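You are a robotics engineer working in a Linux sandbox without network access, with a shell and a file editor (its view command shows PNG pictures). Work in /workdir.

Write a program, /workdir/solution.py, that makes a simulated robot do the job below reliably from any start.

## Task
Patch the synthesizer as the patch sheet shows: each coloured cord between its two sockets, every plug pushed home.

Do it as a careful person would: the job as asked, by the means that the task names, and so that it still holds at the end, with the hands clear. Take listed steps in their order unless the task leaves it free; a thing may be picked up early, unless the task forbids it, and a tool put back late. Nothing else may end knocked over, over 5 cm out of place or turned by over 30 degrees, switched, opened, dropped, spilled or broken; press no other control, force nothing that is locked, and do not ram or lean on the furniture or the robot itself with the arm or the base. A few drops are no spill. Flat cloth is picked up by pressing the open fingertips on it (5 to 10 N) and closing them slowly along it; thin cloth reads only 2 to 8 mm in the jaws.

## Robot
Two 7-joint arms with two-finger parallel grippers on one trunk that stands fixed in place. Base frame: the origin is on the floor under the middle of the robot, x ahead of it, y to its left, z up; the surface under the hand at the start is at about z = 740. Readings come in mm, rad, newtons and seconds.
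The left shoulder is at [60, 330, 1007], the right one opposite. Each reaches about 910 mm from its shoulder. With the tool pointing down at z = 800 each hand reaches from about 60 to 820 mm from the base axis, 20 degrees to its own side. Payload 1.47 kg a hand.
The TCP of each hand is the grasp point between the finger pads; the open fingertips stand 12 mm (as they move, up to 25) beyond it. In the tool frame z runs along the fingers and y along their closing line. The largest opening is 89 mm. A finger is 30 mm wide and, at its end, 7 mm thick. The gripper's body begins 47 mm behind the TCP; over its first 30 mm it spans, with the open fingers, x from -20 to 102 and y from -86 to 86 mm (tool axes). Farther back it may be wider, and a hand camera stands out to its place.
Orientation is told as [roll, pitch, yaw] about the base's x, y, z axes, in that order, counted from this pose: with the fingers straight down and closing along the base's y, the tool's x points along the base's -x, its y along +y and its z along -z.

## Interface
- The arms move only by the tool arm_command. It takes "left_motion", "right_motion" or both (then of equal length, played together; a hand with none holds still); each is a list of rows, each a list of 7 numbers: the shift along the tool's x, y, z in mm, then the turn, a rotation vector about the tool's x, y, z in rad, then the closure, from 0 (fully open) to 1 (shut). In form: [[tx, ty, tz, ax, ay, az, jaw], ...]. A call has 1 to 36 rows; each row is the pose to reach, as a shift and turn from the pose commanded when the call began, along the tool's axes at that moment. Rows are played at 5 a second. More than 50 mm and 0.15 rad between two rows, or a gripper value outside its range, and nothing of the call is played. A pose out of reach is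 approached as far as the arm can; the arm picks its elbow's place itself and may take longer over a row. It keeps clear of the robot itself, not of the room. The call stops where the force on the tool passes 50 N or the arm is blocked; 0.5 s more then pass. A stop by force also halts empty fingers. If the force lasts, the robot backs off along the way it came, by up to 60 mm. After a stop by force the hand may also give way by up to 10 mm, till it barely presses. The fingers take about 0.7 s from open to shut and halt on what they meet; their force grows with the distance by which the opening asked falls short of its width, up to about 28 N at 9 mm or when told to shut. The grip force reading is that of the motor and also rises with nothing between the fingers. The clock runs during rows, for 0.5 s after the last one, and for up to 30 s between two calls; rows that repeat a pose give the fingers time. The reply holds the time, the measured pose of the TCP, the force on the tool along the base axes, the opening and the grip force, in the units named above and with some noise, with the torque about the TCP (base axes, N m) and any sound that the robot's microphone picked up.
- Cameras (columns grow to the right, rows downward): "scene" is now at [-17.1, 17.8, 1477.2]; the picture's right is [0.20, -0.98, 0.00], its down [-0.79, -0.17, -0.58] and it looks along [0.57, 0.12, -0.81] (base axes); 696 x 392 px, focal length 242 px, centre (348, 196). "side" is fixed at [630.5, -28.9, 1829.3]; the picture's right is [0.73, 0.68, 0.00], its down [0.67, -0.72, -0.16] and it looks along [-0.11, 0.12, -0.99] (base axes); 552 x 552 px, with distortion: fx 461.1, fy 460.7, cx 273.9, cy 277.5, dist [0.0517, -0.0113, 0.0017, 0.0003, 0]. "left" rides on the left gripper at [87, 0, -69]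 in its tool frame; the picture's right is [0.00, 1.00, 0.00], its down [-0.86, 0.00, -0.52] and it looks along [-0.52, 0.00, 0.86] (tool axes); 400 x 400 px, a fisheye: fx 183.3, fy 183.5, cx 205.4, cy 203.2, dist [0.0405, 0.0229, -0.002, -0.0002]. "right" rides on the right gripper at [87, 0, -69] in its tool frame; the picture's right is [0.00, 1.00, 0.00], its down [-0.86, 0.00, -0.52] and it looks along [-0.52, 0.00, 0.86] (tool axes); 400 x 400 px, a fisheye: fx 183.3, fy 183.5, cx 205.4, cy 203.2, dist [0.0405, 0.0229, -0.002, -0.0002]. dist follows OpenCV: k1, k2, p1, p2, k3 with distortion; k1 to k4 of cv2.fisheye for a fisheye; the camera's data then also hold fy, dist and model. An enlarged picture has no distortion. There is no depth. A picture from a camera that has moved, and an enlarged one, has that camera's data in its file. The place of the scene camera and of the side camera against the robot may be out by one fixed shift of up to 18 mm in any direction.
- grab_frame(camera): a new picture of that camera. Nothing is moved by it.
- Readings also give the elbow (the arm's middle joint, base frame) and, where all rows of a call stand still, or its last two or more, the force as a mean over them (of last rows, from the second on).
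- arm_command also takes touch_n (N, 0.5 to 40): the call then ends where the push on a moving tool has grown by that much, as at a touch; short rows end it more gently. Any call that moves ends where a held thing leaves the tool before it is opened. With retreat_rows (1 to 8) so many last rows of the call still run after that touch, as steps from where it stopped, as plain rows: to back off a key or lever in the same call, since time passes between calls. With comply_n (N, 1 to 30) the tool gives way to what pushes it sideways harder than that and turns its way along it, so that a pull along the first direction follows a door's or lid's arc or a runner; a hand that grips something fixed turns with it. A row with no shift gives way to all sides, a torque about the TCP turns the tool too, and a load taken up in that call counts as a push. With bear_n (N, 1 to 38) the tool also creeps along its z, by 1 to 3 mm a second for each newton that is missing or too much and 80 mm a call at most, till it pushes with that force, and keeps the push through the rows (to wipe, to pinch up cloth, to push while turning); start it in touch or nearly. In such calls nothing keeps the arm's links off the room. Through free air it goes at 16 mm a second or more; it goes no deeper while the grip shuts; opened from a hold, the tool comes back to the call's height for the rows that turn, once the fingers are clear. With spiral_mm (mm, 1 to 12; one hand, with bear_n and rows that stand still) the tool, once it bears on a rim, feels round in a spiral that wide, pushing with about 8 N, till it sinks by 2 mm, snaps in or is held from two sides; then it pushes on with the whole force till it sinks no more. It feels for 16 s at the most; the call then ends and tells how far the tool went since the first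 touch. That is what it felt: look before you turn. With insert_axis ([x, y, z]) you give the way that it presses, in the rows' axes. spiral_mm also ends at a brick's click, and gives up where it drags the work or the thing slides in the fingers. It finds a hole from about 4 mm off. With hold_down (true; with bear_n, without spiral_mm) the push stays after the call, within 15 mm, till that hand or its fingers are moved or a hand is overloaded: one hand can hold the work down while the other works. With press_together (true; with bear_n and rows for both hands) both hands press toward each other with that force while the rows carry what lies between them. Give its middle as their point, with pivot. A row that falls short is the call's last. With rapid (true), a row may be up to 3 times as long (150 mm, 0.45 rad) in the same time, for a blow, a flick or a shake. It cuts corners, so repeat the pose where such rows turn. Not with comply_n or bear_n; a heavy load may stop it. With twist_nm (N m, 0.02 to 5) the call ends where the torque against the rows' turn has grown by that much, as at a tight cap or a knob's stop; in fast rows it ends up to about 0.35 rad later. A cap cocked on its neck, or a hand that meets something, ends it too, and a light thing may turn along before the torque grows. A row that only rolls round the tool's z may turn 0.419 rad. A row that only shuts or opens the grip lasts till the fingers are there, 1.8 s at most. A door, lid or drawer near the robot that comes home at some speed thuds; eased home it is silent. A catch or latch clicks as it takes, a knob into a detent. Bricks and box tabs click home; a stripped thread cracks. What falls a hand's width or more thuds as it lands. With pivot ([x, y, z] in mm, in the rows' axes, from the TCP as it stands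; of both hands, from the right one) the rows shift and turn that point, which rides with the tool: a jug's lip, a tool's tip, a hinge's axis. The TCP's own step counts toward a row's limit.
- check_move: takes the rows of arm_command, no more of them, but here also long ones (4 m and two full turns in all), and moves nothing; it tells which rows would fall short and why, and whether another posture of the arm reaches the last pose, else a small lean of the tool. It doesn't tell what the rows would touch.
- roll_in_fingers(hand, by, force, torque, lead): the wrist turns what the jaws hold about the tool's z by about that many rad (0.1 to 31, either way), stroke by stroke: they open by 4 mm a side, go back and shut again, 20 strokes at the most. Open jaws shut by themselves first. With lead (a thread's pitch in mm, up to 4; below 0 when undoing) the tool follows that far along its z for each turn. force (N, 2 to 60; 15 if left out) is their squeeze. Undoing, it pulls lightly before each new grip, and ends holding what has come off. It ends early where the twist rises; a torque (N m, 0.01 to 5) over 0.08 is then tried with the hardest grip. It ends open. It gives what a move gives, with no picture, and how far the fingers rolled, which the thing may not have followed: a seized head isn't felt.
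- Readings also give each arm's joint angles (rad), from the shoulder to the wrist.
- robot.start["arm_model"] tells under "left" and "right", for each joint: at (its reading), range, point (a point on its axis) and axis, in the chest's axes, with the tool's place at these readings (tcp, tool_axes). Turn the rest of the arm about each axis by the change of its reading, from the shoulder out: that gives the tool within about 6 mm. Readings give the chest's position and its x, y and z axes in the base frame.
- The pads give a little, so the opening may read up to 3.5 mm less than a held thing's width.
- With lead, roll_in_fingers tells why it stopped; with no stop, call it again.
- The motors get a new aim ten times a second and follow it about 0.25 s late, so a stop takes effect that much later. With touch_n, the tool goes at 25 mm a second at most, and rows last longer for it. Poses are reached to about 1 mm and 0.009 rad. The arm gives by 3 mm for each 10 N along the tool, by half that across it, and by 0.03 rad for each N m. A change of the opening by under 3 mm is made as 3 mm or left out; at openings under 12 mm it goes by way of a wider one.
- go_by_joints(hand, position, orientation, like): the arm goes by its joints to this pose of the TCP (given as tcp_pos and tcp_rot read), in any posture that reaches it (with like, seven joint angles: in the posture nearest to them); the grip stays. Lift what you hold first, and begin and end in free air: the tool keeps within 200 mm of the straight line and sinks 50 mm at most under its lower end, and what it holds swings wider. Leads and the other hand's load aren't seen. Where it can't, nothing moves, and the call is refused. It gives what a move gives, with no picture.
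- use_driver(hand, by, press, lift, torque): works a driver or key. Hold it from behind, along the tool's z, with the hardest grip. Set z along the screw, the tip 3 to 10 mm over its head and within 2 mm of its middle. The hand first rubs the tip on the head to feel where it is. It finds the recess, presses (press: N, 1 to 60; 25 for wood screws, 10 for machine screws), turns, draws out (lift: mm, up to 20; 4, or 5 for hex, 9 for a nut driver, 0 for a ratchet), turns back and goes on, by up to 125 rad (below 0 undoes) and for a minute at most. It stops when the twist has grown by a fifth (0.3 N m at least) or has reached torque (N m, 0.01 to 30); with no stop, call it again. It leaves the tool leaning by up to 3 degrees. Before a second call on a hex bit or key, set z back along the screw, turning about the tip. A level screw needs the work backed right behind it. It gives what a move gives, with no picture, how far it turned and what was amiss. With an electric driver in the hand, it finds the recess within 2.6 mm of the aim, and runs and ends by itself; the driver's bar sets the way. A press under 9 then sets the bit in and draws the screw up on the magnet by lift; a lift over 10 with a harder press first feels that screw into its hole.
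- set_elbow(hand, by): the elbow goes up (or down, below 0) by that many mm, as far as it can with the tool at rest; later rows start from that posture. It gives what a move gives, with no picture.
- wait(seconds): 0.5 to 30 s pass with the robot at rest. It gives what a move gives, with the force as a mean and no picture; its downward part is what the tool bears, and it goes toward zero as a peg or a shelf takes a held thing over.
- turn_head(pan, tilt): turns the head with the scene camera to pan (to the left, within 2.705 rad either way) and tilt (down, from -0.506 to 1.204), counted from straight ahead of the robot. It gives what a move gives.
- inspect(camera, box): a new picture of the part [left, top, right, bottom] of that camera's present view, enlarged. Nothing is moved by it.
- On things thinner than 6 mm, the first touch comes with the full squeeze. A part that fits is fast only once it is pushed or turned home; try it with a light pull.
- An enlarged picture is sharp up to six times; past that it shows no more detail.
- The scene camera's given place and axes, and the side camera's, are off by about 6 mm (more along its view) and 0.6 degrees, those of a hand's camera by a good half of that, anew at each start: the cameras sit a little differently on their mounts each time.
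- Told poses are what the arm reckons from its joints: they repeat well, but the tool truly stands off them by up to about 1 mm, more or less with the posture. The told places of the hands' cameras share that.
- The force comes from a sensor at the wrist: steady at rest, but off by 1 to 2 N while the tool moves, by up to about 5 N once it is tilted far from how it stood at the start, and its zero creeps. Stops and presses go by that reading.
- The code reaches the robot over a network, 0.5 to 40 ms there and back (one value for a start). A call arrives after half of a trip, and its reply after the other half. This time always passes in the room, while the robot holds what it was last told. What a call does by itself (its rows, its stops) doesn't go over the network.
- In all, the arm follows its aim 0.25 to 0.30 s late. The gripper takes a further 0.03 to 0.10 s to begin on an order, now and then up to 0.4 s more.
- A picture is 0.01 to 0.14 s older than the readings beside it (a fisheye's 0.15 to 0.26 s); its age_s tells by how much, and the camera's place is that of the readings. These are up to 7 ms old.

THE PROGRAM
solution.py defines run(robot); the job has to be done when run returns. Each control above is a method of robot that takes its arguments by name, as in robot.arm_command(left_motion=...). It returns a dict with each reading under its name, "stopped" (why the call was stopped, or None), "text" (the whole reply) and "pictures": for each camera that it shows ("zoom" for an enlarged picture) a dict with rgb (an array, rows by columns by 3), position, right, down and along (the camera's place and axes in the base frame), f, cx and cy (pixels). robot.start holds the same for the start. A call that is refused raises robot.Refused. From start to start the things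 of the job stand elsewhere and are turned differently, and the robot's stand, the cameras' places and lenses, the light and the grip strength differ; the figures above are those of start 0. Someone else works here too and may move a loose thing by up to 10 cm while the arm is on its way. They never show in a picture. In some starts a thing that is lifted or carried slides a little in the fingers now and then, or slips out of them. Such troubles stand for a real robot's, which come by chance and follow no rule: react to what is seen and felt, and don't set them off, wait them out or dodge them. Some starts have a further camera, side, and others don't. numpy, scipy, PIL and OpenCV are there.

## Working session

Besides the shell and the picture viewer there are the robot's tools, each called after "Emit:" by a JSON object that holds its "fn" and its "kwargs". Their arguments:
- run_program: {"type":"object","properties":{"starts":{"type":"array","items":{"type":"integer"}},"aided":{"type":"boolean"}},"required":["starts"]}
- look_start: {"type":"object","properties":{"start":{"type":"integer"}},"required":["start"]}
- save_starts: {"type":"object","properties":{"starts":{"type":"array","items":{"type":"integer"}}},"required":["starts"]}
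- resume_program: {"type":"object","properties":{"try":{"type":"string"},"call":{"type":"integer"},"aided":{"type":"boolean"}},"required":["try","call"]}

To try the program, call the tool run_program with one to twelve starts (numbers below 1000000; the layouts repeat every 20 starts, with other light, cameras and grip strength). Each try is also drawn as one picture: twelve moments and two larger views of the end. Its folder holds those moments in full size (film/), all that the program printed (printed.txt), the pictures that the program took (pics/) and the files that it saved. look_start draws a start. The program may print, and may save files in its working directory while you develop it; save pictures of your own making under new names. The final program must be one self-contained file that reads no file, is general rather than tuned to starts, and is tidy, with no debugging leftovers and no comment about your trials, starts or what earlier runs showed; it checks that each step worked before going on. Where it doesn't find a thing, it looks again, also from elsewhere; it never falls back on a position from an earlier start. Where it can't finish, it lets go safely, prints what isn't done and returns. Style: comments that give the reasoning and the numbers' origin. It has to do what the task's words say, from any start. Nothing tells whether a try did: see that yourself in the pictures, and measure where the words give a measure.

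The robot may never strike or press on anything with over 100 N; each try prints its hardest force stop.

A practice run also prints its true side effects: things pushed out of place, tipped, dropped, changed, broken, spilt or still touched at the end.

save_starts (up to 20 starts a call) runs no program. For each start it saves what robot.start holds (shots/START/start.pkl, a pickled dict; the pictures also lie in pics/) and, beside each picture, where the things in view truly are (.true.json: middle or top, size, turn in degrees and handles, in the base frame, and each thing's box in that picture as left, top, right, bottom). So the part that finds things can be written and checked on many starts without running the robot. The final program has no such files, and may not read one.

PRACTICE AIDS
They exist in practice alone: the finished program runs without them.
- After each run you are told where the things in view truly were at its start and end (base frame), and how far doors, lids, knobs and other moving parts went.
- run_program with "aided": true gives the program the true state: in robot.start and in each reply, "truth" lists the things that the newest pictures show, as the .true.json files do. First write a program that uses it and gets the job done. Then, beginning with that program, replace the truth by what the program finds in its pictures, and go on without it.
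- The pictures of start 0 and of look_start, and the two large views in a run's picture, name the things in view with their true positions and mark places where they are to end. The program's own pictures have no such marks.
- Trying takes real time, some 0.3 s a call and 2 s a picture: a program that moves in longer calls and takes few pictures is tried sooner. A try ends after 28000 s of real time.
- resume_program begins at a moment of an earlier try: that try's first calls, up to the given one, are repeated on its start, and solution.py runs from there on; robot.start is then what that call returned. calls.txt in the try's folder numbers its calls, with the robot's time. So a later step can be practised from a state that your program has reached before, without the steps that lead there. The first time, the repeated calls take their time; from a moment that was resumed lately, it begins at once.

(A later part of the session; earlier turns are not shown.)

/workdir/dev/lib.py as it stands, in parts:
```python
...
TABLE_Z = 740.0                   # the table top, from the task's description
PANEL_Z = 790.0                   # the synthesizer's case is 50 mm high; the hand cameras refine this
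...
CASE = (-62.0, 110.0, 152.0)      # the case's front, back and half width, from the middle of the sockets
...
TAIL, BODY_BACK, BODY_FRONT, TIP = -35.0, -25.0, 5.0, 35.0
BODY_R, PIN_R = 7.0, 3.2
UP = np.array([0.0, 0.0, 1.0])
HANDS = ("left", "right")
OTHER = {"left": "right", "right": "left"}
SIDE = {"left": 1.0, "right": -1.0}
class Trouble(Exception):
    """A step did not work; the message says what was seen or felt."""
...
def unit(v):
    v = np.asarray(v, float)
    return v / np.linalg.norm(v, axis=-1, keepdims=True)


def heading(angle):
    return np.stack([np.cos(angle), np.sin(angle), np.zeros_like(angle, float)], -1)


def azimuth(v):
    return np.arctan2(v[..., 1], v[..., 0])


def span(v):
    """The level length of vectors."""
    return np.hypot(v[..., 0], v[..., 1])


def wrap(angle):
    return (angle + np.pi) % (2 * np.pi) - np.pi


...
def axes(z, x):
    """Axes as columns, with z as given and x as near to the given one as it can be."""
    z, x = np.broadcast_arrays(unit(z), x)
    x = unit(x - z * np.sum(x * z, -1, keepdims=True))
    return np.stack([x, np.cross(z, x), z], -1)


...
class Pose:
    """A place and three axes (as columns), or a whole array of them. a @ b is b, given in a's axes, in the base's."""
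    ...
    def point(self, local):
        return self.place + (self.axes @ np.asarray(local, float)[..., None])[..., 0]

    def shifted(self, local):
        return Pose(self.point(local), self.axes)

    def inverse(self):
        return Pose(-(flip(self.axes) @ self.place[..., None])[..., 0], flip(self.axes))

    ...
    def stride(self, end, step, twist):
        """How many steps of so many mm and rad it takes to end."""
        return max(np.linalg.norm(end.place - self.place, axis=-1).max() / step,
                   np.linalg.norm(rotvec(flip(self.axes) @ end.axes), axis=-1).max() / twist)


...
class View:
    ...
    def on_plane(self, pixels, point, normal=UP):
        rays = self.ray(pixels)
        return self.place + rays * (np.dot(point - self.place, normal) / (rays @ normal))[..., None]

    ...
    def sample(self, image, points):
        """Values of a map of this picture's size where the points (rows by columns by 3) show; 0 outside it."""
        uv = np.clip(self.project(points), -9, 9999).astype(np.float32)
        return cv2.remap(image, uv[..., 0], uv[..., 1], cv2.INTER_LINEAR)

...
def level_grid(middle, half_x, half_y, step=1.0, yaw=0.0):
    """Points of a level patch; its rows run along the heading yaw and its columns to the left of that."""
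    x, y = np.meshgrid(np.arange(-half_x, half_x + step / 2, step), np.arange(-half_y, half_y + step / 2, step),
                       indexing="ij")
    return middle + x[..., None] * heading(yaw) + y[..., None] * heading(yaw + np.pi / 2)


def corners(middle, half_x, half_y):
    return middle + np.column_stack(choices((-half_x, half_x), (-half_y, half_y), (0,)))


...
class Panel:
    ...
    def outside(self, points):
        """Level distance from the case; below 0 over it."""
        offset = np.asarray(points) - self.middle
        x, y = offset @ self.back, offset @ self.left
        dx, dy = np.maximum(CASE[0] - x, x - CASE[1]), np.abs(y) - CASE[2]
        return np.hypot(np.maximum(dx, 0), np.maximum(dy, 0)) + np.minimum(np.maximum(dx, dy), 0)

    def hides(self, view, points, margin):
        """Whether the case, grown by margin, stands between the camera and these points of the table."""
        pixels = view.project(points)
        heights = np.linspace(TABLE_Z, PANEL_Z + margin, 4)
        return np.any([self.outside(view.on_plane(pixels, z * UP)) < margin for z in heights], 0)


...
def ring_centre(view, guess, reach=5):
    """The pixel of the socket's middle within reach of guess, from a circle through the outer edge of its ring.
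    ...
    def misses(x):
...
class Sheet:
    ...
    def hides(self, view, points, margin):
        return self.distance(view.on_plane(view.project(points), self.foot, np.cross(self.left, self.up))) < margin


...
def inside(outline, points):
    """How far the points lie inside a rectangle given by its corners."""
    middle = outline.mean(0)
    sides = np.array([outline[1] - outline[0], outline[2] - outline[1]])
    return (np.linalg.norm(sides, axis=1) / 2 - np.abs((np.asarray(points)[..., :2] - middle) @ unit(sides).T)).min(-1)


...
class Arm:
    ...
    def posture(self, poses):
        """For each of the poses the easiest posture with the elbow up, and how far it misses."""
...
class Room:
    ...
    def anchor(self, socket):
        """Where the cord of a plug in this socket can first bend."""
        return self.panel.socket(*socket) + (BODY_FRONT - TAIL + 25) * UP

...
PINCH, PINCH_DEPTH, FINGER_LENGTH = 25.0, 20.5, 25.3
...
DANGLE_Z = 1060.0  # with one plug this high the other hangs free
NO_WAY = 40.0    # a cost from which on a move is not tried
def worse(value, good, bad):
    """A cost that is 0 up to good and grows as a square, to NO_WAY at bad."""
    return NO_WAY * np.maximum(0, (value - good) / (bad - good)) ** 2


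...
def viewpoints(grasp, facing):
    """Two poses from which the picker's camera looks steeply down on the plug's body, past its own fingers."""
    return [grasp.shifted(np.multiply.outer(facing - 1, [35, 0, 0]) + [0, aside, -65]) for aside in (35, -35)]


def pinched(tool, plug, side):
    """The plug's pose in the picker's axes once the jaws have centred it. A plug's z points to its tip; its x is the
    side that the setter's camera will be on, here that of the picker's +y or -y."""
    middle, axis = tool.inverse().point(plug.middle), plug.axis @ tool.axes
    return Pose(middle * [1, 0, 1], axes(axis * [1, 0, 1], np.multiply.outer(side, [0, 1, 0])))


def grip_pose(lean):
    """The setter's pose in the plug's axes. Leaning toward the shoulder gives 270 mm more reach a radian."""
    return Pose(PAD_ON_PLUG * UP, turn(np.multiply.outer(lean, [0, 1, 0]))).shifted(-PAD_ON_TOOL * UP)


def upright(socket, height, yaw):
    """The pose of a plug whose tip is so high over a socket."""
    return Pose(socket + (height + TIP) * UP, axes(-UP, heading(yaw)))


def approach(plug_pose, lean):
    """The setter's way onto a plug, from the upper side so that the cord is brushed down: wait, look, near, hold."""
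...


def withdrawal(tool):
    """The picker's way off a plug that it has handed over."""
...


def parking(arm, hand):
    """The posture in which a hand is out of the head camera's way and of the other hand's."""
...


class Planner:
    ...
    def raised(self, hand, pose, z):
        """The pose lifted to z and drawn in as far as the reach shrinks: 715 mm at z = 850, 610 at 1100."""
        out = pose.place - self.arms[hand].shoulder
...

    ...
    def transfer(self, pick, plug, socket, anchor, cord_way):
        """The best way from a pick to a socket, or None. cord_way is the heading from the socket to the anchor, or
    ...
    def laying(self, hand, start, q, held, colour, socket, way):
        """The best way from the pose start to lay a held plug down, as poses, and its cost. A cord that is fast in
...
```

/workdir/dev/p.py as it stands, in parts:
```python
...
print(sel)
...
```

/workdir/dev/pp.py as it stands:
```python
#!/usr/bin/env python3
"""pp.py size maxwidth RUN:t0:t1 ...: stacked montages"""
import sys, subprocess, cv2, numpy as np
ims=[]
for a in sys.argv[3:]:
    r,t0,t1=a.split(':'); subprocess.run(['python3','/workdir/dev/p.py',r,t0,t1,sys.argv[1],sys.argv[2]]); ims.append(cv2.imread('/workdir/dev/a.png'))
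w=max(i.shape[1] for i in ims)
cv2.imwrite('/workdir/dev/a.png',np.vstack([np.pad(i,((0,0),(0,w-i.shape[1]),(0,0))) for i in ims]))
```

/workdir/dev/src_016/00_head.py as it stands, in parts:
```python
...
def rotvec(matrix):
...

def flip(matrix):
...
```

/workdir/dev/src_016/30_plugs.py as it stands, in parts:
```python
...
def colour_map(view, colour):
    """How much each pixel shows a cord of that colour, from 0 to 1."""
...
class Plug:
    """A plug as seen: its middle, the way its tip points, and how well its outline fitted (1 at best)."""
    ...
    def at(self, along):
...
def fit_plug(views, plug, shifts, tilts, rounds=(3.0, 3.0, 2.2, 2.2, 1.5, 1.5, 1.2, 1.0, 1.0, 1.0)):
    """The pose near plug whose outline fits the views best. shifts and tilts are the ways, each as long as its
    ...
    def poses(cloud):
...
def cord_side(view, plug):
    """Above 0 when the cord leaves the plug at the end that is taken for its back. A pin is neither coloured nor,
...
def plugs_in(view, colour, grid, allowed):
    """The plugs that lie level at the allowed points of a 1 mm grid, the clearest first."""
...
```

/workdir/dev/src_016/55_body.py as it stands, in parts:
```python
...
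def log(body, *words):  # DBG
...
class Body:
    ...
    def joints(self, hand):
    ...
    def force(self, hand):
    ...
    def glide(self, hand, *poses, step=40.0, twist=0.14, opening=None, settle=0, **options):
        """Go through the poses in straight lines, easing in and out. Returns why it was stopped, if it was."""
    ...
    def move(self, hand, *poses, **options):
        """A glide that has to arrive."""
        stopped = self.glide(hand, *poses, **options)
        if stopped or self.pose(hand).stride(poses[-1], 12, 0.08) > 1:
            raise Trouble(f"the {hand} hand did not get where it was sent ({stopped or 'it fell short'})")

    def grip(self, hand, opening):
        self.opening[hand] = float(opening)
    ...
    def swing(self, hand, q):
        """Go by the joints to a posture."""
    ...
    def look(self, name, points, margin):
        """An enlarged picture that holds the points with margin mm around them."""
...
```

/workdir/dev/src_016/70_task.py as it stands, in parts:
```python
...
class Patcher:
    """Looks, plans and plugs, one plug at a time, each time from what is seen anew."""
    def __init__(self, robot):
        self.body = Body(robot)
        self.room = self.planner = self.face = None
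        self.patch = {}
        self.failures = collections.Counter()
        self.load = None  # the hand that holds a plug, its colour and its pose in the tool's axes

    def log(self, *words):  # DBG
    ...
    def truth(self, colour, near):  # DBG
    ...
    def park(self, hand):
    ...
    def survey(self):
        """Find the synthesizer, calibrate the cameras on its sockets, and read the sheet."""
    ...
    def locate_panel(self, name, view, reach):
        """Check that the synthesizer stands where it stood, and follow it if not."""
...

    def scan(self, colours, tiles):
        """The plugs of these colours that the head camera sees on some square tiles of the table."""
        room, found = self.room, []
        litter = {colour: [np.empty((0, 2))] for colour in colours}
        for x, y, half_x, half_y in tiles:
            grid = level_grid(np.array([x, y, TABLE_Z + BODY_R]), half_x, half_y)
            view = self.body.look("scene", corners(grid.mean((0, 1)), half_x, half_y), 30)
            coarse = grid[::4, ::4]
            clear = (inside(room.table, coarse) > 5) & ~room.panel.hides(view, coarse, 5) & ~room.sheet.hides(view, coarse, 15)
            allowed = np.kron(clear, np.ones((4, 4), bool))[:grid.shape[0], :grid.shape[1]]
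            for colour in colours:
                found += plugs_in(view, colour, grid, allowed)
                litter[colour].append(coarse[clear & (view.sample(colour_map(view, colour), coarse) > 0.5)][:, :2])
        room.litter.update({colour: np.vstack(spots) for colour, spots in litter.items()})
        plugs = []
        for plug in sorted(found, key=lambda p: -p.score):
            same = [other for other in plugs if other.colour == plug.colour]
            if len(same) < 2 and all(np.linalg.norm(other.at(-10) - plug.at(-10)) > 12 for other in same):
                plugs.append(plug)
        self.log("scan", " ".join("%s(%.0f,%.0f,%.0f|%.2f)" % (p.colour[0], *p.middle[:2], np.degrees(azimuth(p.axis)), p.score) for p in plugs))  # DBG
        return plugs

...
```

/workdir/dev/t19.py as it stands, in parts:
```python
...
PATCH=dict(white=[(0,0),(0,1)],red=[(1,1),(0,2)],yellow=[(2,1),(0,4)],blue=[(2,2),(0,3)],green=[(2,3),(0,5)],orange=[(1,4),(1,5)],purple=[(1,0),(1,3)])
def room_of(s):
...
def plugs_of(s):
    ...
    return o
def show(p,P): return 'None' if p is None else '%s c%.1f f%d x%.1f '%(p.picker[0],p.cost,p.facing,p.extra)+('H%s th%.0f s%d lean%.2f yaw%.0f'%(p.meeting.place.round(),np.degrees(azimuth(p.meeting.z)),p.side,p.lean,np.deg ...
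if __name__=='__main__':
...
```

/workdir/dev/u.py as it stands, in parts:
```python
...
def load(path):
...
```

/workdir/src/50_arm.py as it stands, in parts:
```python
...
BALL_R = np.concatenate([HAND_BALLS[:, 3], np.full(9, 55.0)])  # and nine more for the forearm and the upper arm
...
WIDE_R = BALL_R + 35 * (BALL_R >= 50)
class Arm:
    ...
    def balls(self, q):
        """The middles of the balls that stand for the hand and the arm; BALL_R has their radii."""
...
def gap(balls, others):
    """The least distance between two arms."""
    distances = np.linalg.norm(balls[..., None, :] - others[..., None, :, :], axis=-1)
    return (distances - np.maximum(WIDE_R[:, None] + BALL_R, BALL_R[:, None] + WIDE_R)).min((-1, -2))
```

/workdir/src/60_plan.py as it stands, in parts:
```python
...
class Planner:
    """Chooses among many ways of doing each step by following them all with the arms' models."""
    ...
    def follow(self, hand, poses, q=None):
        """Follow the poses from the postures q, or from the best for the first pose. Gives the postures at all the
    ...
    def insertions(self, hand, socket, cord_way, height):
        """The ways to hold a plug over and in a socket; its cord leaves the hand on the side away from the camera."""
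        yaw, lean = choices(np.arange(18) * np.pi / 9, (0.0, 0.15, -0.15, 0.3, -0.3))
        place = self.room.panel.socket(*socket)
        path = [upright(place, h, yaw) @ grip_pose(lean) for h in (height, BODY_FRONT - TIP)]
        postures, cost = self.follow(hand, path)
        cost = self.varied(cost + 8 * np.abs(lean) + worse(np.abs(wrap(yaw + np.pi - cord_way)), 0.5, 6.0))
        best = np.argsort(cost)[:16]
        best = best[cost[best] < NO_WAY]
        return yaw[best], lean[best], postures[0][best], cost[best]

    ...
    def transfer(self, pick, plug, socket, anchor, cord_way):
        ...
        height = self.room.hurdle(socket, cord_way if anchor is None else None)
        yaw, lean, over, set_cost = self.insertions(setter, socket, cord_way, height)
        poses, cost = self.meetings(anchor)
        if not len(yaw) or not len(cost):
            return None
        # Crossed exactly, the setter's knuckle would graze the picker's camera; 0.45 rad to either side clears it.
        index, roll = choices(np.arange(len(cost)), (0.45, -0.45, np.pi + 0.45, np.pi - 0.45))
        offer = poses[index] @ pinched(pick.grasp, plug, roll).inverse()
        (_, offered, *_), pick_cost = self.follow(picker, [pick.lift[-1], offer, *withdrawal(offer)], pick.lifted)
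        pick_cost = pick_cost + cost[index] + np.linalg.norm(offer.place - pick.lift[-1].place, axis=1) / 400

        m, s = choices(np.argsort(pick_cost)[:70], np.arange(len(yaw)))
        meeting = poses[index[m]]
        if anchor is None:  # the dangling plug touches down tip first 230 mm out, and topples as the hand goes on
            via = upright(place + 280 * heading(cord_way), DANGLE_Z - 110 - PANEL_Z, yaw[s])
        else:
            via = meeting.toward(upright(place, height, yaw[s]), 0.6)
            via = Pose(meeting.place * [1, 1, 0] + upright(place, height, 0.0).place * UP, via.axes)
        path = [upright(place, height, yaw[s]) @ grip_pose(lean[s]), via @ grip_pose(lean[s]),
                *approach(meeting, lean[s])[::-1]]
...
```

```bash
cd /workdir && python3 - <<'E'
s=open('src/70_task.py').read()
head=s[:s.index('    def scan(self, colours, tiles):')]
head=head.replace('''        self.failures = collections.Counter()
        self.load = None  # the hand that holds a plug, its colour and its pose in the tool's axes
''','''        self.failures = collections.Counter()  # colour: its failed steps since one of its plugs last went home
        self.misses = []  # the places where a pinch has failed
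        self.holds = {}   # socket: the plan by which its plug was put in
        self.load = None  # the hand that holds a plug, its colour and its pose in the tool's axes
''')
rest='''    def scan(self, colours, tiles, camera="scene"):
        """The plugs of these colours that a camera sees on some tiles of the table."""
        room, found = self.room, []
        litter = {colour: [np.empty((0, 2))] for colour in colours}
        for x, y, half_x, half_y in tiles:
            grid = level_grid(np.array([x, y, TABLE_Z + BODY_R]), half_x, half_y)
            view = self.body.look(camera, corners(grid.mean((0, 1)), half_x, half_y), 30)
            coarse = grid[::4, ::4]
            clear = (inside(room.table, coarse) > 5) & ~room.panel.hides(view, coarse, 5) & ~room.sheet.hides(view, coarse, 15)
            allowed = np.kron(clear, np.ones((4, 4), bool))[:grid.shape[0], :grid.shape[1]]
            for colour in colours:
                found += plugs_in(view, colour, grid, allowed)
                litter[colour].append(coarse[clear & (view.sample(colour_map(view, colour), coarse) > 0.5)][:, :2])
        room.litter.update({colour: np.vstack(spots) for colour, spots in litter.items()})
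        plugs = []
        for plug in sorted(found, key=lambda p: -p.score):
            same = [other for other in plugs if other.colour == plug.colour]
            if len(same) < 2 and all(np.linalg.norm(other.at(-10) - plug.at(-10)) > 12 for other in same):
                plugs.append(plug)
        self.log("scan", " ".join("%s(%.0f,%.0f,%.0f|%.2f)" % (p.colour[0], *p.middle[:2], np.degrees(azimuth(p.axis)), p.score) for p in plugs))  # DBG
        return plugs

    def search(self, colours):
        """Look for plugs with the hands' cameras, which also see behind the case and under the parked arms."""
        body = self.body
        for hand, (ahead, aside) in itertools.product(HANDS, ((-200, 130), (-120, 450), (160, 420), (200, 130))):
            spot = self.room.panel.middle + [ahead, SIDE[hand] * aside, 0]
            inward = heading(azimuth(body.arms[hand].shoulder - spot))
            pose = self.planner.raised(hand, Pose(spot + 60 * inward, axes(-UP, inward)), 1020.0)
            self.park(OTHER[hand])
            body.swing(hand, body.arms[hand].posture(pose)[0])
            body.rest()
            plan = self.choose(self.scan(colours, [(*spot[:2], 170, 190)], hand))
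            if plan:
                self.park(OTHER[plan.picker])
                return plan
        return None

    def review(self):
        """Look at the synthesizer: follow it if it has moved, and strike off any plug that has left its socket."""
        room = self.room
        view = self.body.look("scene", corners(room.panel.middle, 170, 250), 0)
        self.locate_panel("scene", view, 120)
        self.log("standing", " ".join("%s%d%d:%.2f/%.1f/%.2f%s" % (c[0], *s, *standing(view, c, room.panel.socket(*s)), "R" * (ring_centre(view, room.panel.socket(*s)) is not None)) for s, c in room.plugged.items()))  # DBG

    # ------------------------------------------------------------------------------------------------ choosing

    def open_sockets(self, colour):
        return [socket for socket in self.patch[colour] if socket not in self.room.plugged]

    def fast_socket(self, colour):
        """The socket in which the cord already sits with one end, if any."""
        return next((socket for socket in self.patch[colour] if socket in self.room.plugged), None)

    def awkwardness(self, plug):
        """Cords on or beside a pin may get pinched with it, and what has failed may fail again."""
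        beside = plug.at([12, 25, 38])[:, None] + np.multiply.outer([-14, 0, 14], np.cross(plug.axis, UP))
        return (np.mean(worse(self.room.free(beside, plug.colour), 12, -8)) + 4 * self.failures[plug.colour]
                + 8 * sum(span(plug.middle - miss) < 20 for miss in self.misses)
                + worse(self.room.panel.outside(plug.at(PINCH)), 80, -40) + 10 * max(0, 0.75 - plug.score))

    def plan_for(self, plug, former=None):
        """The best way to bring this plug to a socket, or else nearer to that; None if there is none. A picker that
        is already there by a former plan stays as it is, unless that is much worse."""
        room, planner = self.room, self.planner
        fast, sockets = self.fast_socket(plug.colour), self.open_sockets(plug.colour)
        planner.whim = 3.0 * min(self.failures[plug.colour], 3)
        picks = [pick for hand in HANDS if planner.reach(hand, plug.at(PINCH)) < 800
                 for pick in planner.picks(hand, plug, bool(fast))]
        for pick in picks:
            pick.cost += 8 * bool(former and (pick.picker, pick.facing) != (former.picker, former.facing))
        options = []
        for socket, pick in itertools.product(sockets, picks):
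            if fast:
                way, cost = azimuth(room.panel.socket(*fast) - room.panel.socket(*socket)), 0
            else:
                way, cost = planner.landing(socket, next(s for s in sockets if s != socket), plug.colour)
            reach = planner.reach(OTHER[pick.picker], room.panel.socket(*socket))
            if reach < 800:
                options.append((pick.cost + cost + worse(reach, 660, 850), cost, pick, socket, way))
        plans = []
        for _, cost, pick, socket, way in sorted(options, key=lambda option: option[0]):
            plan = planner.transfer(pick, plug, socket, room.anchor(fast) if fast else None, way)
            if plan:
                plan.cost += cost
                plans.append(plan)
                if plan.cost < 8 + planner.whim:
                    return plan
        if min((plan.cost for plan in plans), default=NO_WAY) > 15 + planner.whim:
            way = planner.landing(fast, sockets[0], plug.colour)[0] if fast else None
            for pick in picks:
                path, cost = planner.laying(pick.picker, pick.lift[-1], pick.lifted, pinched(pick.grasp, plug, 0.0),
                                            plug.colour, fast, way)
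                if cost < NO_WAY:
                    plans.append(Plan(**{**vars(pick), "cost": pick.cost + cost + 15 + planner.whim}, plug=plug,
                                      socket=None, roll=0.0, lay=path))
        return min(plans, key=lambda plan: plan.cost, default=None)

    def choose(self, plugs):
        """The plan for the plug that had best come next, or None. Those come first that lie in front of the case,
        where plugs are laid down, those for its back rows, and those whose fellow has room to lie."""
        room, planner = self.room, self.planner

        def rank(plug):
            offset, sockets = plug.middle - room.panel.middle, self.patch[plug.colour]
            in_front = offset @ room.panel.back < CASE[0] and abs(offset @ room.panel.left) < CASE[2] + 70
            landing = min(planner.landing(*pair, plug.colour)[1] for pair in itertools.permutations(sockets))
            return self.awkwardness(plug) - 3 * in_front + max(row for row, _ in sockets) + landing

        planner.whim, plans = 0.0, []
        for plug in sorted(plugs, key=rank):
            plan = self.plan_for(plug)
            if plan:
                plan.cost += self.awkwardness(plug)
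                plans.append(plan)
            if len(plans) == 3 or (plan and plan.cost < 12):
                break
        return min(plans, key=lambda plan: plan.cost, default=None)

    # ------------------------------------------------------------------------------------------------ handling

    def examine(self, plan):
        """The plan's plug as the picker's camera sees it from two sides."""
        body, hand, plug = self.body, plan.picker, plan.plug
        if body.pose(hand).stride(plan.grasp, 150, 0.6) > 1:
            body.swing(hand, plan.above)
        views = []
        for pose in viewpoints(plan.grasp, plan.facing):
            body.move(hand, pose, opening=PIN_OPENING, settle=2)
            views.append(body.look(hand, plug.at([TAIL - 20, TIP]), 35))
        grid = level_grid(plug.at(-10), 40, 40)
        near = [seen for view in views for seen in plugs_in(view, plug.colour, grid, True)]
        if not near:
            raise Trouble(f"the {plug.colour} plug is no longer where it lay")
        plug = min(near, key=lambda seen: np.linalg.norm(seen.at(-10) - plug.at(-10)) - 20 * cord_side(views[0], seen))
        across = unit(np.cross(UP, plug.axis))
        plug = fit_plug(views, plug, [2 * plug.axis, 2 * across, 5 * UP], [0.06 * across, 0.2 * UP])
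        self.log("examine", plug.middle, plug.axis, plug.score, "moved", plug.middle - plan.plug.middle, self.truth(plug.colour, plug.middle))  # DBG
        if plug.score < 0.55:
            raise Trouble(f"the {plug.colour} plug is not seen clearly")
        return plug

    def close_in(self, plan):
        """Bring the picker over the plug, and plan anew from what it sees there."""
        for _ in range(3):
            self.log("PLAN", plan.plug.colour, plan.socket, plan.picker, "c%.1f f%d" % (plan.cost, plan.facing))  # DBG
            former, plan = plan, self.plan_for(self.examine(plan), plan)
            if not plan:
                raise Trouble(f"the {former.plug.colour} plug lies where no hand can take it")
            if plan.picker != former.picker:
                self.let_go(former.picker)
            elif plan.grasp.stride(former.grasp, 25, 0.6) < 1:
                self.log("plan", plan.socket, "c%.1f" % plan.cost, plan.grasp.z, *((plan.meeting.place, np.degrees(azimuth(plan.meeting.z)), plan.roll, plan.lean, np.degrees(wrap(plan.yaw)), plan.height) if plan.socket else ()))  # DBG
                return plan
        raise Trouble(f"the {plan.plug.colour} plug is seen differently each time")

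    def holding(self, radius):
        """Check by the jaws' width that they hold the plug's part of that radius; the pads give by up to 1 mm."""
        hand, colour, _ = self.load
        width = self.body.width(hand)
        if not 2 * radius - 1.5 < width < 2 * radius + 1:
            raise Trouble(f"the {hand} hand holds {width:.1f} mm, not the {colour} plug's {2 * radius:.1f}")

    def pick(self, plan):
        """Pinch the plug's pin. The fingers feel for the table, since the arm knows its height only to 1 mm."""
        body, hand, plug = self.body, plan.picker, plan.plug
        body.move(hand, plan.grasp.shifted(-20 * UP), step=20, settle=1)
        stopped = body.glide(hand, plan.grasp + -2 * UP, step=4, touch_n=3)
        self.log("down", stopped, body.pose(hand).place - plan.grasp.place, body.force(hand))  # DBG
        if body.pose(hand).stride(plan.grasp, 4, 0.05) > 1:
            raise Trouble(f"the fingers met something beside the {plug.colour} plug")
        width = body.grip(hand, 0)
        self.log("pinch", width, body.force(hand))  # DBG
        self.load = hand, plug.colour, pinched(body.pose(hand), plug, plan.roll)
        try:
            self.holding(PIN_R)
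        except Trouble:
            self.let_go(hand)
            raise

    def hand_over(self, plan):
        """Offer the plug, and take it by the body with the other hand."""
        body, (picker, colour, held) = self.body, self.load
        setter = OTHER[picker]
        body.move(picker, *plan.lift, plan.meeting @ held.inverse(), step=30)
        self.log("offered", body.width(picker), body.force(picker), body.joints(picker))  # DBG
        self.holding(PIN_R)
        body.swing(setter, plan.wait)
        pose = body.pose(picker) @ held
        body.move(setter, *approach(pose, plan.lean)[:2], opening=40, step=25, settle=2)
        view = body.look(setter, pose.point(np.outer([TAIL, TIP], UP)), 22)
        # The picker's jaws leave the plug free only in their own plane, which this camera faces.
        free = np.cross(body.pose(picker).y, pose.z)
        seen = fit_plug([view], Plug(colour, pose.place, pose.z), [3 * free, 4 * pose.z], [0.1 * free])
        self.log("offer seen", (seen.middle - pose.place) @ pose.axes, seen.axis @ pose.axes, seen.score, self.truth(colour, seen.middle))  # DBG
        if seen.score < 0.45:
            raise Trouble(f"the {colour} plug is not seen in the {picker} hand")
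        pose = Pose(seen.middle, axes(seen.axis, pose.x))
        body.move(setter, *approach(pose, plan.lean)[2:], step=12, settle=1)
        width = body.grip(setter, 0)
        self.log("grip", width, body.force(setter), body.force(picker))  # DBG
        if not 2 * BODY_R - 1.5 < width < 2 * BODY_R + 1:
            raise Trouble(f"the fingers closed to {width:.1f} mm, which is not the {colour} plug's body")
        held = body.pose(setter).inverse() @ pose
        self.load = setter, colour, Pose(held.place * [1, 0, 1], axes(held.z * [1, 0, 1], held.x * [1, 0, 1]))
        body.grip(picker, BODY_OPENING)
        body.move(picker, *withdrawal(body.pose(picker)))
        self.park(picker)

    def depth(self):
        """How far the held plug's tip is under the panel's face."""
        hand, _, held = self.load
        return PANEL_Z - (self.body.pose(hand) @ held).point(TIP * UP)[2]

    def nudge(self, down, zero):
        """A short step along the socket that also gives way to the side force, which counts from zero. An arm that
        pushes bends outward with half that force, and the wedged pin then needs 30 N instead of 10. The arm gives by
        about 0.7 mm for each newton; half of that keeps the correction from swinging."""
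        body, hand = self.body, self.load[0]
        aside = 0.35 * (body.force(hand) - zero) * [1, 1, 0]
        body.glide(hand, body.pose(hand) + (aside - down * UP), step=5, settle=2)
        self.log("  nudge", down, self.depth(), body.force(hand) - zero)  # DBG

    def press(self, zero):
        """Press the held plug down till it snaps home; False if it sticks. On the rim 8 N let its round tip slide
        in from 3 mm off; in the socket it gets up to 24 N, beyond which it would slide in the jaws."""
        body, hand = self.body, self.load[0]
        stalls = 0
        while stalls < 5 and self.depth() < 40:
            before, push = self.depth(), (body.force(hand) - zero)[2]
            self.nudge(np.clip(0.5 * ((8 if before < 8 else 24) - push), 0, 4), zero)
            if "snap" in body.reading["text"]:
                return True
            stalls = stalls + 1 if self.depth() < before + 0.4 else 0
        return False

    def draw(self, depth, zero):
        """Draw the held plug back to that depth."""
        for _ in range(20):
            if self.depth() <= depth:
                return
            self.nudge(-4, zero)
        raise Trouble(f"the {self.load[1]} plug does not come out")

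    def insert(self, plan):
        """Carry the plug to its socket, feel it into the hole and push it home."""
        body, room, (hand, colour, held) = self.body, self.room, self.load

        def over(place, height):
            return upright(place, height, plan.yaw) @ held.inverse()

        body.move(hand, plan.via @ held.inverse(), step=30)
        body.move(hand, over(room.panel.socket(*plan.socket), plan.height), step=20, settle=2)
        self.log("hover", body.width(hand), body.force(hand), body.joints(hand))  # DBG
        self.holding(BODY_R)
        self.locate_panel(hand, body.look(hand, room.panel.socket(*plan.socket), 90), 120)
        place = room.panel.socket(*plan.socket)
        body.move(hand, over(place, plan.height), over(place, 16), step=15, settle=2)
        view = body.look(hand, [place, place + 50 * UP], 16)
        ring = ring_centre(view, place, 7)
        self.log("ring", ring if ring is None else (view.on_plane(ring, place) - place) @ body.pose(hand).axes)  # DBG
        if ring is not None:
            place = view.on_plane(ring, place)
        # The jaws centre the plug along y, so most of the error that is left lies along x.
        clear = 7
        for x, y in ((0, 0), (-3.5, 0), (3.5, 0), (0, 3), (0, -3), (-7, 0), (7, 0)):
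            aim = place + x * heading(plan.yaw) + y * heading(plan.yaw + np.pi / 2)
            body.move(hand, over(aim, clear), step=6, settle=2)
            if not x and not y: self.log("aligned", body.force(hand), self.truth(colour, (body.pose(hand) @ held).place))  # DBG
            zero = body.force(hand)
            stopped = body.glide(hand, over(aim, -10), step=2, touch_n=3)
            self.log("feel", x, y, stopped, self.depth(), body.force(hand))  # DBG
            if self.press(zero):
                self.nudge(-0.4 * (body.force(hand) - zero)[2], zero)
                self.log("in", self.depth(), body.force(hand), self.truth(colour, place + 5 * UP))  # DBG
                room.plugged[plan.socket], self.holds[plan.socket] = colour, plan
                self.let_go(hand)
                return
            stuck = self.depth()
            clear = 3 - min(stuck, 0 if stuck > 12 else 12)
            self.draw(-clear, zero)
            if stuck > 12:
                break
        body.move(hand, over(place, 60), step=15)
        raise Trouble(f"the {colour} plug did not go home")

    def unplug(self, socket):
        """Take a cord out again whose free plug cannot be got at, and lay it out on the table."""
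        body, room, plan = self.body, self.room, self.holds[socket]
        hand, colour, held = OTHER[plan.picker], room.plugged[socket], grip_pose(plan.lean).inverse()

        def over(height):
            return upright(room.panel.socket(*socket), height, plan.yaw) @ held.inverse()

        body.swing(hand, body.arms[hand].posture(self.planner.raised(hand, over(90), 960.0))[0])
        body.move(hand, over(60), opening=40, settle=2)
        self.locate_panel(hand, body.look(hand, room.panel.socket(*socket), 90), 120)
        body.move(hand, over(25), step=15)
        body.grip(hand, BODY_OPENING)
        body.move(hand, over(BODY_FRONT - TIP), step=5, settle=2, touch_n=10)
        zero = body.force(hand)
        width = body.grip(hand, 0)
        self.log("regrip", width, body.force(hand))  # DBG
        if width < 2 * BODY_R - 1.5:
            raise Trouble(f"the fingers missed the standing {colour} plug")
        self.load = hand, colour, held
        del room.plugged[socket]
        self.draw(-3, zero)
        body.move(hand, over(60), self.planner.raised(hand, over(60), DANGLE_Z - 40), step=20)
        self.put_down()

    def lay(self, *path):
        """Lay the held plug down at the end of the path. A cord that is fast may come taut before that."""
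        body, (hand, colour, _) = self.body, self.load
        if self.fast_socket(colour):
            stopped = body.glide(hand, *path[:-1], step=10, touch_n=8)
        else:
            stopped = body.glide(hand, *path[:-1], step=30)
        if not stopped:
            body.glide(hand, path[-1], step=5, touch_n=4)
        self.let_go(hand)

    def put_down(self):
        """Lay the held plug where it can be picked up again."""
        body, (hand, colour, held) = self.body, self.load
        fast = self.fast_socket(colour)
        way = self.planner.landing(fast, self.open_sockets(colour)[0], colour)[0] if fast else None
        self.lay(*self.planner.laying(hand, body.pose(hand), body.joints(hand), held, colour, fast, way)[0])

    def let_go(self, hand):
        """Open, go straight off whatever the hand is at, then up and away."""
        body = self.body
        if self.load and self.load[0] == hand:
            self.load = None
        if body.opening[hand] < PIN_OPENING:
            body.grip(hand, BODY_OPENING)
        if np.abs(body.joints(hand) - parking(body.arms[hand], hand)).max() > 0.3:
            clear = body.pose(hand).shifted(-60 * UP)
            body.glide(hand, clear, self.planner.raised(hand, clear, max(1000.0, clear.place[2])), step=30)
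            self.park(hand)

    def recover(self):
        """After a trouble: the empty hands go away, and a plug that is still held is laid on the table."""
        body = self.body
        if self.load and body.width(self.load[0]) < 3:
            self.load = None
        for _ in range(3):
            try:
                for hand in sorted(HANDS, key=lambda hand: body.pose(hand).z[2]):
                    if not self.load or hand != self.load[0]:
                        self.let_go(hand)
                if self.load:
                    self.put_down()
                return
            except Trouble as trouble:
                print("While clearing the hands:", trouble)

    def step(self, colours):
        """Bring one plug to its socket, or nearer to that. A cord that is begun is finished first."""
        room = self.room
        begun = next((colour for colour in colours if self.fast_socket(colour)), None)
        if begun:
            x, y, _ = room.panel.socket(*self.fast_socket(begun))
            plan = self.failures[begun] < 3 and self.choose(self.scan([begun], [(x - 90, y, 200, 280)]))
            if not plan:
                self.failures[begun] += 1
                self.log("UNPLUG", begun)  # DBG
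                self.unplug(self.fast_socket(begun))
                return
        else:
            x, y, _ = room.panel.middle
            tiles = [(x + dx, y + dy, 170, 250) for dx in (-170, 130) for dy in (-460, 0, 460) if dx < 0 or dy]
            plan = self.choose(self.scan(colours, tiles)) or self.search(colours)
            if not plan:
                self.failures.update(3 * colours)
                raise Trouble("no plug was seen within reach")
        colour = plan.plug.colour
        self.failures[colour] += 1
        self.misses.append(plan.plug.middle)
        plan = self.close_in(plan)
        self.pick(plan)
        if plan.socket:
            self.hand_over(plan)
            self.insert(plan)
            self.failures[colour] = 0
        else:
            self.lay(*plan.lift, *plan.lay)
        self.misses.pop()

    def work(self):
        if not self.room:  # DBG
            self.survey()
        for _ in range(MOST_STEPS):
            self.keep()  # DBG
            self.review()
            colours = [colour for colour in self.patch if self.open_sockets(colour) and self.failures[colour] < 7]
            if not colours:
                break
            try:
                self.step(colours)
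            except Trouble as trouble:
                print("Trying again:", trouble)
                self.log("TROUBLE", str(trouble))  # DBG
                self.body.look("scene", self.room.panel.middle + -100 * heading(0.0), 400)  # DBG
                self.recover()
        self.body.look("scene", corners(self.room.panel.middle, 150, 200), 20)  # DBG
        print("open:", {c: self.open_sockets(c) for c in self.patch if self.open_sockets(c)})  # DBG


MOST_STEPS = 30
PIN_OPENING, BODY_OPENING = 20.0, 26.0


def run(robot):
    try:
        Patcher(robot).work()
    except Trouble as trouble:
        print("Not done:", trouble)
'''
open('src/70_task.py','w').write(head+rest)
s=open('src/30_plugs.py').read()
s=s.rstrip('\n')+'''


def standing(view, colour, socket):
    """How much of a plug's colour shows where its body stands when it is home, how much higher than that its outline
    fits best, and how well."""
    home = Plug(colour, socket + BODY_FRONT * UP, -UP)
    side = unit(np.cross(UP, socket - view.place))
    share = view.sample(colour_map(view, colour), home.at(np.arange(-20, 2, 3.0))[:, None] + np.outer([-4, 0, 4], side))
    seen = fit_plug([view], home, [4 * UP, side], [1e-3 * side], (2.2, 1.5, 1.5, 1.2))
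    return float(share.mean()), float(seen.middle[2] - home.middle[2]), seen.score


'''
open('src/30_plugs.py','w').write(s)
s=open('src/55_body.py').read()
s=s.replace('''        if stopped or self.pose(hand).stride(poses[-1], 12, 0.08) > 1:
''','''        if stopped or self.pose(hand).stride(poses[-1], 12, 0.08) > 1:
            log(self, "short", hand, self.pose(hand).place - poses[-1].place, self.joints(hand), self.force(hand), " " + str(stopped)[:200], self.reading["text"][-200:].replace("\\n", " "))  # DBG
''')
open('src/55_body.py','w').write(s)
E
cat > dev/dbg.py <<'E'


# ---- development only: state snapshots so that a try can be resumed at any step
import pickle, os
class Counted:
    def __init__(self, robot, n):
        self.r, self.n, self.start, self.Refused = robot, n, robot.start, robot.Refused
    def __getattr__(self, name):
        def call(**k):
            self.n += 1
            return getattr(self.r, name)(**k)
        return call
def _keep(self):
    robot, self.body.robot = self.body.robot, None
    reading, self.body.reading = self.body.reading, None
    pickle.dump(self, open("state_%d.pkl" % robot.n, "wb"))
    self.body.robot, self.body.reading = robot, reading
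    self.log("---- call", robot.n)
Patcher.keep = _keep
class _Unpickler(pickle.Unpickler):
    def find_class(self, module, name):
        return globals()[name] if name in ("Patcher", "Body", "Arm", "Pose", "Room", "Panel", "Sheet", "Planner", "Plug") else super().find_class(module, name)
class _Pickler(pickle.Pickler):
    pass
def restore(robot, path):
    p = _Unpickler(open(path, "rb")).load()
    p.body.robot, p.body.reading = Counted(robot, int(path.split("_")[-1][:-4])), robot.start
    return p
import sys, types
_m = sys.modules.setdefault("patchsol", types.ModuleType("patchsol"))
for _c in (Patcher, Body, Arm, Pose, Room, Panel, Sheet, Planner, Plug):
    _c.__module__ = "patchsol"; setattr(_m, _c.__name__, _c)
RESUME = None
def run(robot):
    p = restore(robot, RESUME) if RESUME else Patcher(Counted(robot, 0))
    try:
        p.work()
    except Trouble as trouble:
        print("Not done:", trouble)
E
cat > dev/b.sh <<'E'
#!/bin/bash
# dev/lib.py = all of src. 's': solution.py without the DBG lines; 'd [steps]': with them (+snapshots);
# 'r RUN CALL [steps]': resume from a snapshot; '-': debug build plus stdin
cd /workdir; cat src/*.py > dev/lib.py
case "$1" in
-) cat dev/lib.py dev/dbg.py - > solution.py;;
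d) cat dev/lib.py dev/dbg.py > solution.py; [ -n "$2" ] && echo "MOST_STEPS = $2" >> solution.py;;
r) cat dev/lib.py dev/dbg.py > solution.py; echo "RESUME = '/workdir/runs/$2/state_$3.pkl'" >> solution.py; [ -n "$4" ] && echo "MOST_STEPS = $4" >> solution.py;;
s) grep -v '# DBG$' dev/lib.py > solution.py;;
esac; true
E
dev/b.sh d; cd dev; sed -i 's/p.extra)/p.grasp.z[2])/; s/s%d lean/r%.1f lean/; s/p.side/p.roll/; s/; lp,lc=P.laying.*$//' t19.py; time python3 t19.py 0 5 9 17
```

```text
L 0 (546, 10, 0.02)
  w way120 c0.7 | r c26.7 f1 x-1.0 H[ 320.  -75. 1020.] th-150 r3.6 lean0.00 yaw-100 | l c4.4 f1 x-1.0 H[421. 184. 860.] th126 r0.5 lean0.00 yaw-40 11s
  r way180 c0.8 | l c3.8 f1 x-1.0 H[ 320.   75. 1020.] th90 r0.5 lean0.00 yaw40 | r c2.7 f1 x-1.0 H[414. -30. 900.] th-140 r2.7 lean0.00 yaw-80 16s
  y way180 c0.0 | r c3.1 f1 x-1.0 H[ 320.  -75. 1020.] th-90 r2.7 lean0.00 yaw-40 | r c2.8 f1 x-1.0 H[423. -69. 900.] th-120 r2.7 lean0.00 yaw-100 16s
  b way180 c0.0 | r c2.1 f1 x-1.0 H[ 320.   75. 1020.] th-90 r2.7 lean0.00 yaw-40 | r c2.4 f1 x-1.0 H[ 424. -115.  900.] th-120 r2.7 lean0.00 yaw-60 17s
  g way180 c0.0 | l c3.1 f1 x-1.0 H[ 320.  220. 1020.] th120 r0.5 lean0.00 yaw40 | r c2.2 f1 x-1.0 H[ 424. -161.  860.] th-120 r2.7 lean0.00 yaw-80 14s
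L 5 (658, 6, 0.02)
  w way180 c8.5 | r c1.1 f1 x-1.0 H[ 440.  -75. 1020.] th-120 r2.7 lean0.00 yaw-40 | r c4.0 f1 x-1.0 H[533.  64. 900.] th-126 r2.7 lean0.00 yaw-120 14s
  r way180 c1.3 | l c3.4 f1 x-1.0 H[ 440.  220. 1020.] th120 r0.5 lean0.15 yaw40 | r c3.6 f1 x-1.0 H[526. -34. 860.] th-140 r2.7 lean0.15 yaw-80 13s
  y way180 c0.0 | r c2.4 f1 x-1.0 H[ 440.  -75. 1020.] th-120 r2.7 lean0.00 yaw-40 | l c4.1 f1 x-1.0 H[460. 132. 860.] th126 r0.5 lean0.00 yaw-20 14s
  b way180 c1.2 | l c2.2 f1 x-1.0 H[ 440.   75. 1020.] th120 r0.5 lean0.00 yaw40 | r c3.7 f1 x-1.0 H[490. -81. 900.] th-140 r2.7 lean0.15 yaw-60 17s
  g way180 c0.0 | l c2.7 f1 x-1.0 H[ 440.   75. 1020.] th120 r0.5 lean0.00 yaw40 | l c3.0 f1 x-1.0 H[491.  92. 900.] th140 r0.5 lean0.00 yaw-20 13s
L 9 (649, -69, -0.14)
  w way110 c2.4 | r c27.7 f1 x-1.0 H[ 440. -220. 1020.] th-120 r2.7 lean0.15 yaw-80 | l c6.1 f1 x-1.0 H[532.  40. 860.] th146 r0.5 lean-0.15 yaw-180 9s
  r way170 c0.8 | l c2.3 f1 x-1.0 H[ 440.   75. 1020.] th120 r0.5 lean0.00 yaw20 | l c3.9 f1 x-1.0 H[499.  57. 860.] th126 r0.5 lean0.00 yaw-20 14s
  y way170 c0.0 | r c2.8 f1 x-1.0 H[ 380. -220. 1020.] th-120 r2.7 lean0.00 yaw-40 | l c3.0 f1 x-1.0 H[492. 114. 860.] th140 r0.5 lean0.00 yaw-20 10s
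  b way170 c0.0 | l c15.4 f1 x-1.0 H[ 440.   75. 1020.] th120 r3.6 lean-0.15 yaw20 | l c2.7 f1 x-1.0 H[493.   3. 860.] th160 r2.7 lean0.00 yaw0 14s
  g way170 c0.0 | l c2.6 f1 x-1.0 H[ 380.  220. 1020.] th120 r0.5 lean0.00 yaw20 | l c3.0 f1 x-1.0 H[487. -42. 860.] th160 r2.7 lean0.00 yaw-20 10s
L 17 (655, -37, -0.34)
  w way100 c9.3 | r c27.8 f1 x-1.0 H[ 440.  -75. 1020.] th-120 r2.7 lean0.15 yaw-60 | l c9.0 f-1 x-1.0 H[558.  59. 860.] th146 r3.6 lean-0.30 yaw-180 10s
  r way160 c1.6 | l c3.6 f1 x-1.0 H[ 440.  220. 1020.] th120 r0.5 lean0.15 yaw20 | l c5.3 f1 x-1.0 H[518.  86. 860.] th126 r0.5 lean0.15 yaw-40 15s
  y way160 c0.0 | r c2.4 f1 x-1.0 H[ 440.  -75. 1020.] th-120 r2.7 lean0.00 yaw-60 | l c4.0 f1 x-1.0 H[483.  99. 860.] th126 r0.5 lean0.00 yaw-40 9s
  b way160 c0.0 | l c2.4 f1 x-1.0 H[ 440.   75. 1020.] th120 r0.5 lean0.00 yaw20 | l c2.8 f1 x-1.0 H[498. 106. 860.] th140 r0.5 lean0.00 yaw-20 11s
  g way160 c0.0 | l c2.6 f1 x-1.0 H[ 440.   75. 1020.] th120 r0.5 lean0.00 yaw20 | l c2.9 f1 x-1.0 H[482.  63. 860.] th140 r0.5 lean0.00 yaw-20 10s
real	4m19.096s
user	3m57.741s
sys	0m21.334s
```

```bash
cd /workdir/dev && cat > /tmp/t.py <<'E'
import sys; sys.path.insert(0,'/workdir/dev')
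from t19 import *
import cProfile, pstats
R=room_of(0); P=Planner(arms,R); pl=plugs_of(0)[2]; a,b=PATCH[pl.colour]
R.plugged={(0,0):'w',(0,1):'w',(2,1):'y',(0,4):'y'}
def f():
    pk=P.picks('left',pl,False)[0]; P.transfer(pk,pl,a,None,np.pi)
    p2=Plug(pl.colour,R.panel.socket(*a)*[1,1,0]+200*heading(np.pi)+747*UP,heading(np.pi))
    pk=P.picks('left',p2,True)[0]; P.transfer(pk,p2,b,R.anchor(a),2.5)
cProfile.run('f()','/tmp/prof'); pstats.Stats('/tmp/prof').sort_stats('tottime').print_stats(14)
E
python3 /tmp/t.py | tail -22 | cut -c1-140; python3 -c "import scipy;print(scipy.__version__)"; nproc
```

```text
         215286 function calls in 4.069 seconds

   Ordered by: internal time
   List reduced from 208 to 14 due to restriction <14>

   ncalls  tottime  percall  cumtime  percall filename:lineno(function)
      552    0.869    0.002    1.002    0.002 /workdir/dev/lib.py:581(forward)
     4771    0.819    0.000    0.819    0.000 {method 'reduce' of 'numpy.ufunc' objects}
       90    0.515    0.006    1.497    0.017 /workdir/dev/lib.py:634(gap)
       78    0.266    0.003    1.642    0.021 /workdir/dev/lib.py:593(solve)
      559    0.256    0.000    0.429    0.001 /workdir/dev/lib.py:69(rotvec)
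      332    0.151    0.000    0.257    0.001 /workdir/dev/lib.py:127(distance_to_segment)
       82    0.073    0.001    0.478    0.006 /workdir/dev/lib.py:792(crowding)
       82    0.053    0.001    0.090    0.001 /workdir/dev/lib.py:493(distance)
       86    0.038    0.000    0.038    0.000 /workdir/dev/lib.py:216(outside)
       82    0.032    0.000    2.002    0.024 /workdir/dev/lib.py:894(cost)


1.16.1
2
```

```bash
cd /workdir && python3 - <<'E'
def sub(path, old, new, count=1):
    s=open(path).read()
    assert old in s, (path, old)
    open(path,'w').write(s.replace(old,new,count))
sub('src/50_arm.py','''    distances = np.linalg.norm(balls[..., None, :] - others[..., None, :, :], axis=-1)
    return (distances - np.maximum(WIDE_R[:, None] + BALL_R, BALL_R[:, None] + WIDE_R)).min((-1, -2))''',
'''    squares = np.sum(balls ** 2, -1)[..., None] + np.sum(others ** 2, -1)[..., None, :] - 2 * balls @ flip(others)
    return (np.sqrt(np.abs(squares)) - np.maximum(WIDE_R[:, None] + BALL_R, BALL_R[:, None] + WIDE_R)).min((-1, -2))''')
sub('src/60_plan.py','''        (_, offered, *_), pick_cost = self.follow(picker, [pick.lift[-1], offer, *withdrawal(offer)], pick.lifted)
''','''        # The picker turns by less than 2.4 rad and never holds the plug from below.
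        keep = (np.linalg.norm(rotvec(pick.lift[-1].axes.T @ offer.axes), axis=1) < 2.4) & (offer.z[:, 2] < 0.45)
        if not keep.any():
            return None
        index, roll, offer = index[keep], roll[keep], offer[keep]
        (_, offered, *_), pick_cost = self.follow(picker, [pick.lift[-1], offer, *withdrawal(offer)], pick.lifted)
''')
sub('src/60_plan.py','best = np.argsort(cost)[:16]','best = np.argsort(cost)[:12]')
sub('src/60_plan.py','np.argsort(pick_cost)[:70]','np.argsort(pick_cost)[:60]')
E
dev/b.sh d; python3 /tmp/t.py | grep "function calls"; cd dev; python3 t19.py 9 17
```

```text
         209809 function calls in 2.008 seconds
L 9 (649, -69, -0.14)
  w way110 c2.4 | r c27.7 f1 x-1.0 H[ 440. -220. 1020.] th-120 r2.7 lean0.15 yaw-80 | l c6.1 f1 x-1.0 H[532.  40. 860.] th146 r0.5 lean-0.15 yaw-180 3s
  r way170 c0.8 | l c2.3 f1 x-1.0 H[ 440.   75. 1020.] th120 r0.5 lean0.00 yaw20 | l c3.9 f1 x-1.0 H[499.  57. 860.] th126 r0.5 lean0.00 yaw-20 4s
  y way170 c0.0 | r c2.8 f1 x-1.0 H[ 380. -220. 1020.] th-120 r2.7 lean0.00 yaw-40 | l c3.0 f1 x-1.0 H[492. 114. 860.] th140 r0.5 lean0.00 yaw-20 4s
  b way170 c0.0 | l c15.5 f1 x-1.0 H[ 440.   75. 1020.] th120 r3.6 lean-0.15 yaw0 | l c2.7 f1 x-1.0 H[493.   3. 860.] th160 r2.7 lean0.00 yaw0 6s
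  g way170 c0.0 | l c2.6 f1 x-1.0 H[ 380.  220. 1020.] th120 r0.5 lean0.00 yaw20 | l c2.9 f1 x-1.0 H[510.  -3. 900.] th140 r0.5 lean0.00 yaw-20 5s
L 17 (655, -37, -0.34)
  w way100 c9.3 | r c27.8 f1 x-1.0 H[ 440.  -75. 1020.] th-120 r2.7 lean0.15 yaw-60 | l c9.0 f-1 x-1.0 H[558.  59. 860.] th146 r3.6 lean-0.30 yaw-180 4s
  r way160 c1.6 | l c3.6 f1 x-1.0 H[ 440.  220. 1020.] th120 r0.5 lean0.15 yaw20 | l c5.3 f1 x-1.0 H[518.  86. 860.] th126 r0.5 lean0.15 yaw-40 5s
  y way160 c0.0 | r c2.4 f1 x-1.0 H[ 440.  -75. 1020.] th-120 r2.7 lean0.00 yaw-60 | l c4.0 f1 x-1.0 H[483.  99. 860.] th126 r0.5 lean0.00 yaw-40 6s
  b way160 c0.0 | l c2.4 f1 x-1.0 H[ 440.   75. 1020.] th120 r0.5 lean0.00 yaw20 | l c2.8 f1 x-1.0 H[498. 106. 860.] th140 r0.5 lean0.00 yaw-20 6s
  g way160 c0.0 | l c2.6 f1 x-1.0 H[ 440.   75. 1020.] th120 r0.5 lean0.00 yaw20 | l c2.9 f1 x-1.0 H[482.  63. 860.] th140 r0.5 lean0.00 yaw-20 6s
```

```bash
cd /workdir && dev/b.sh d 3
```

```text
(no output)
```

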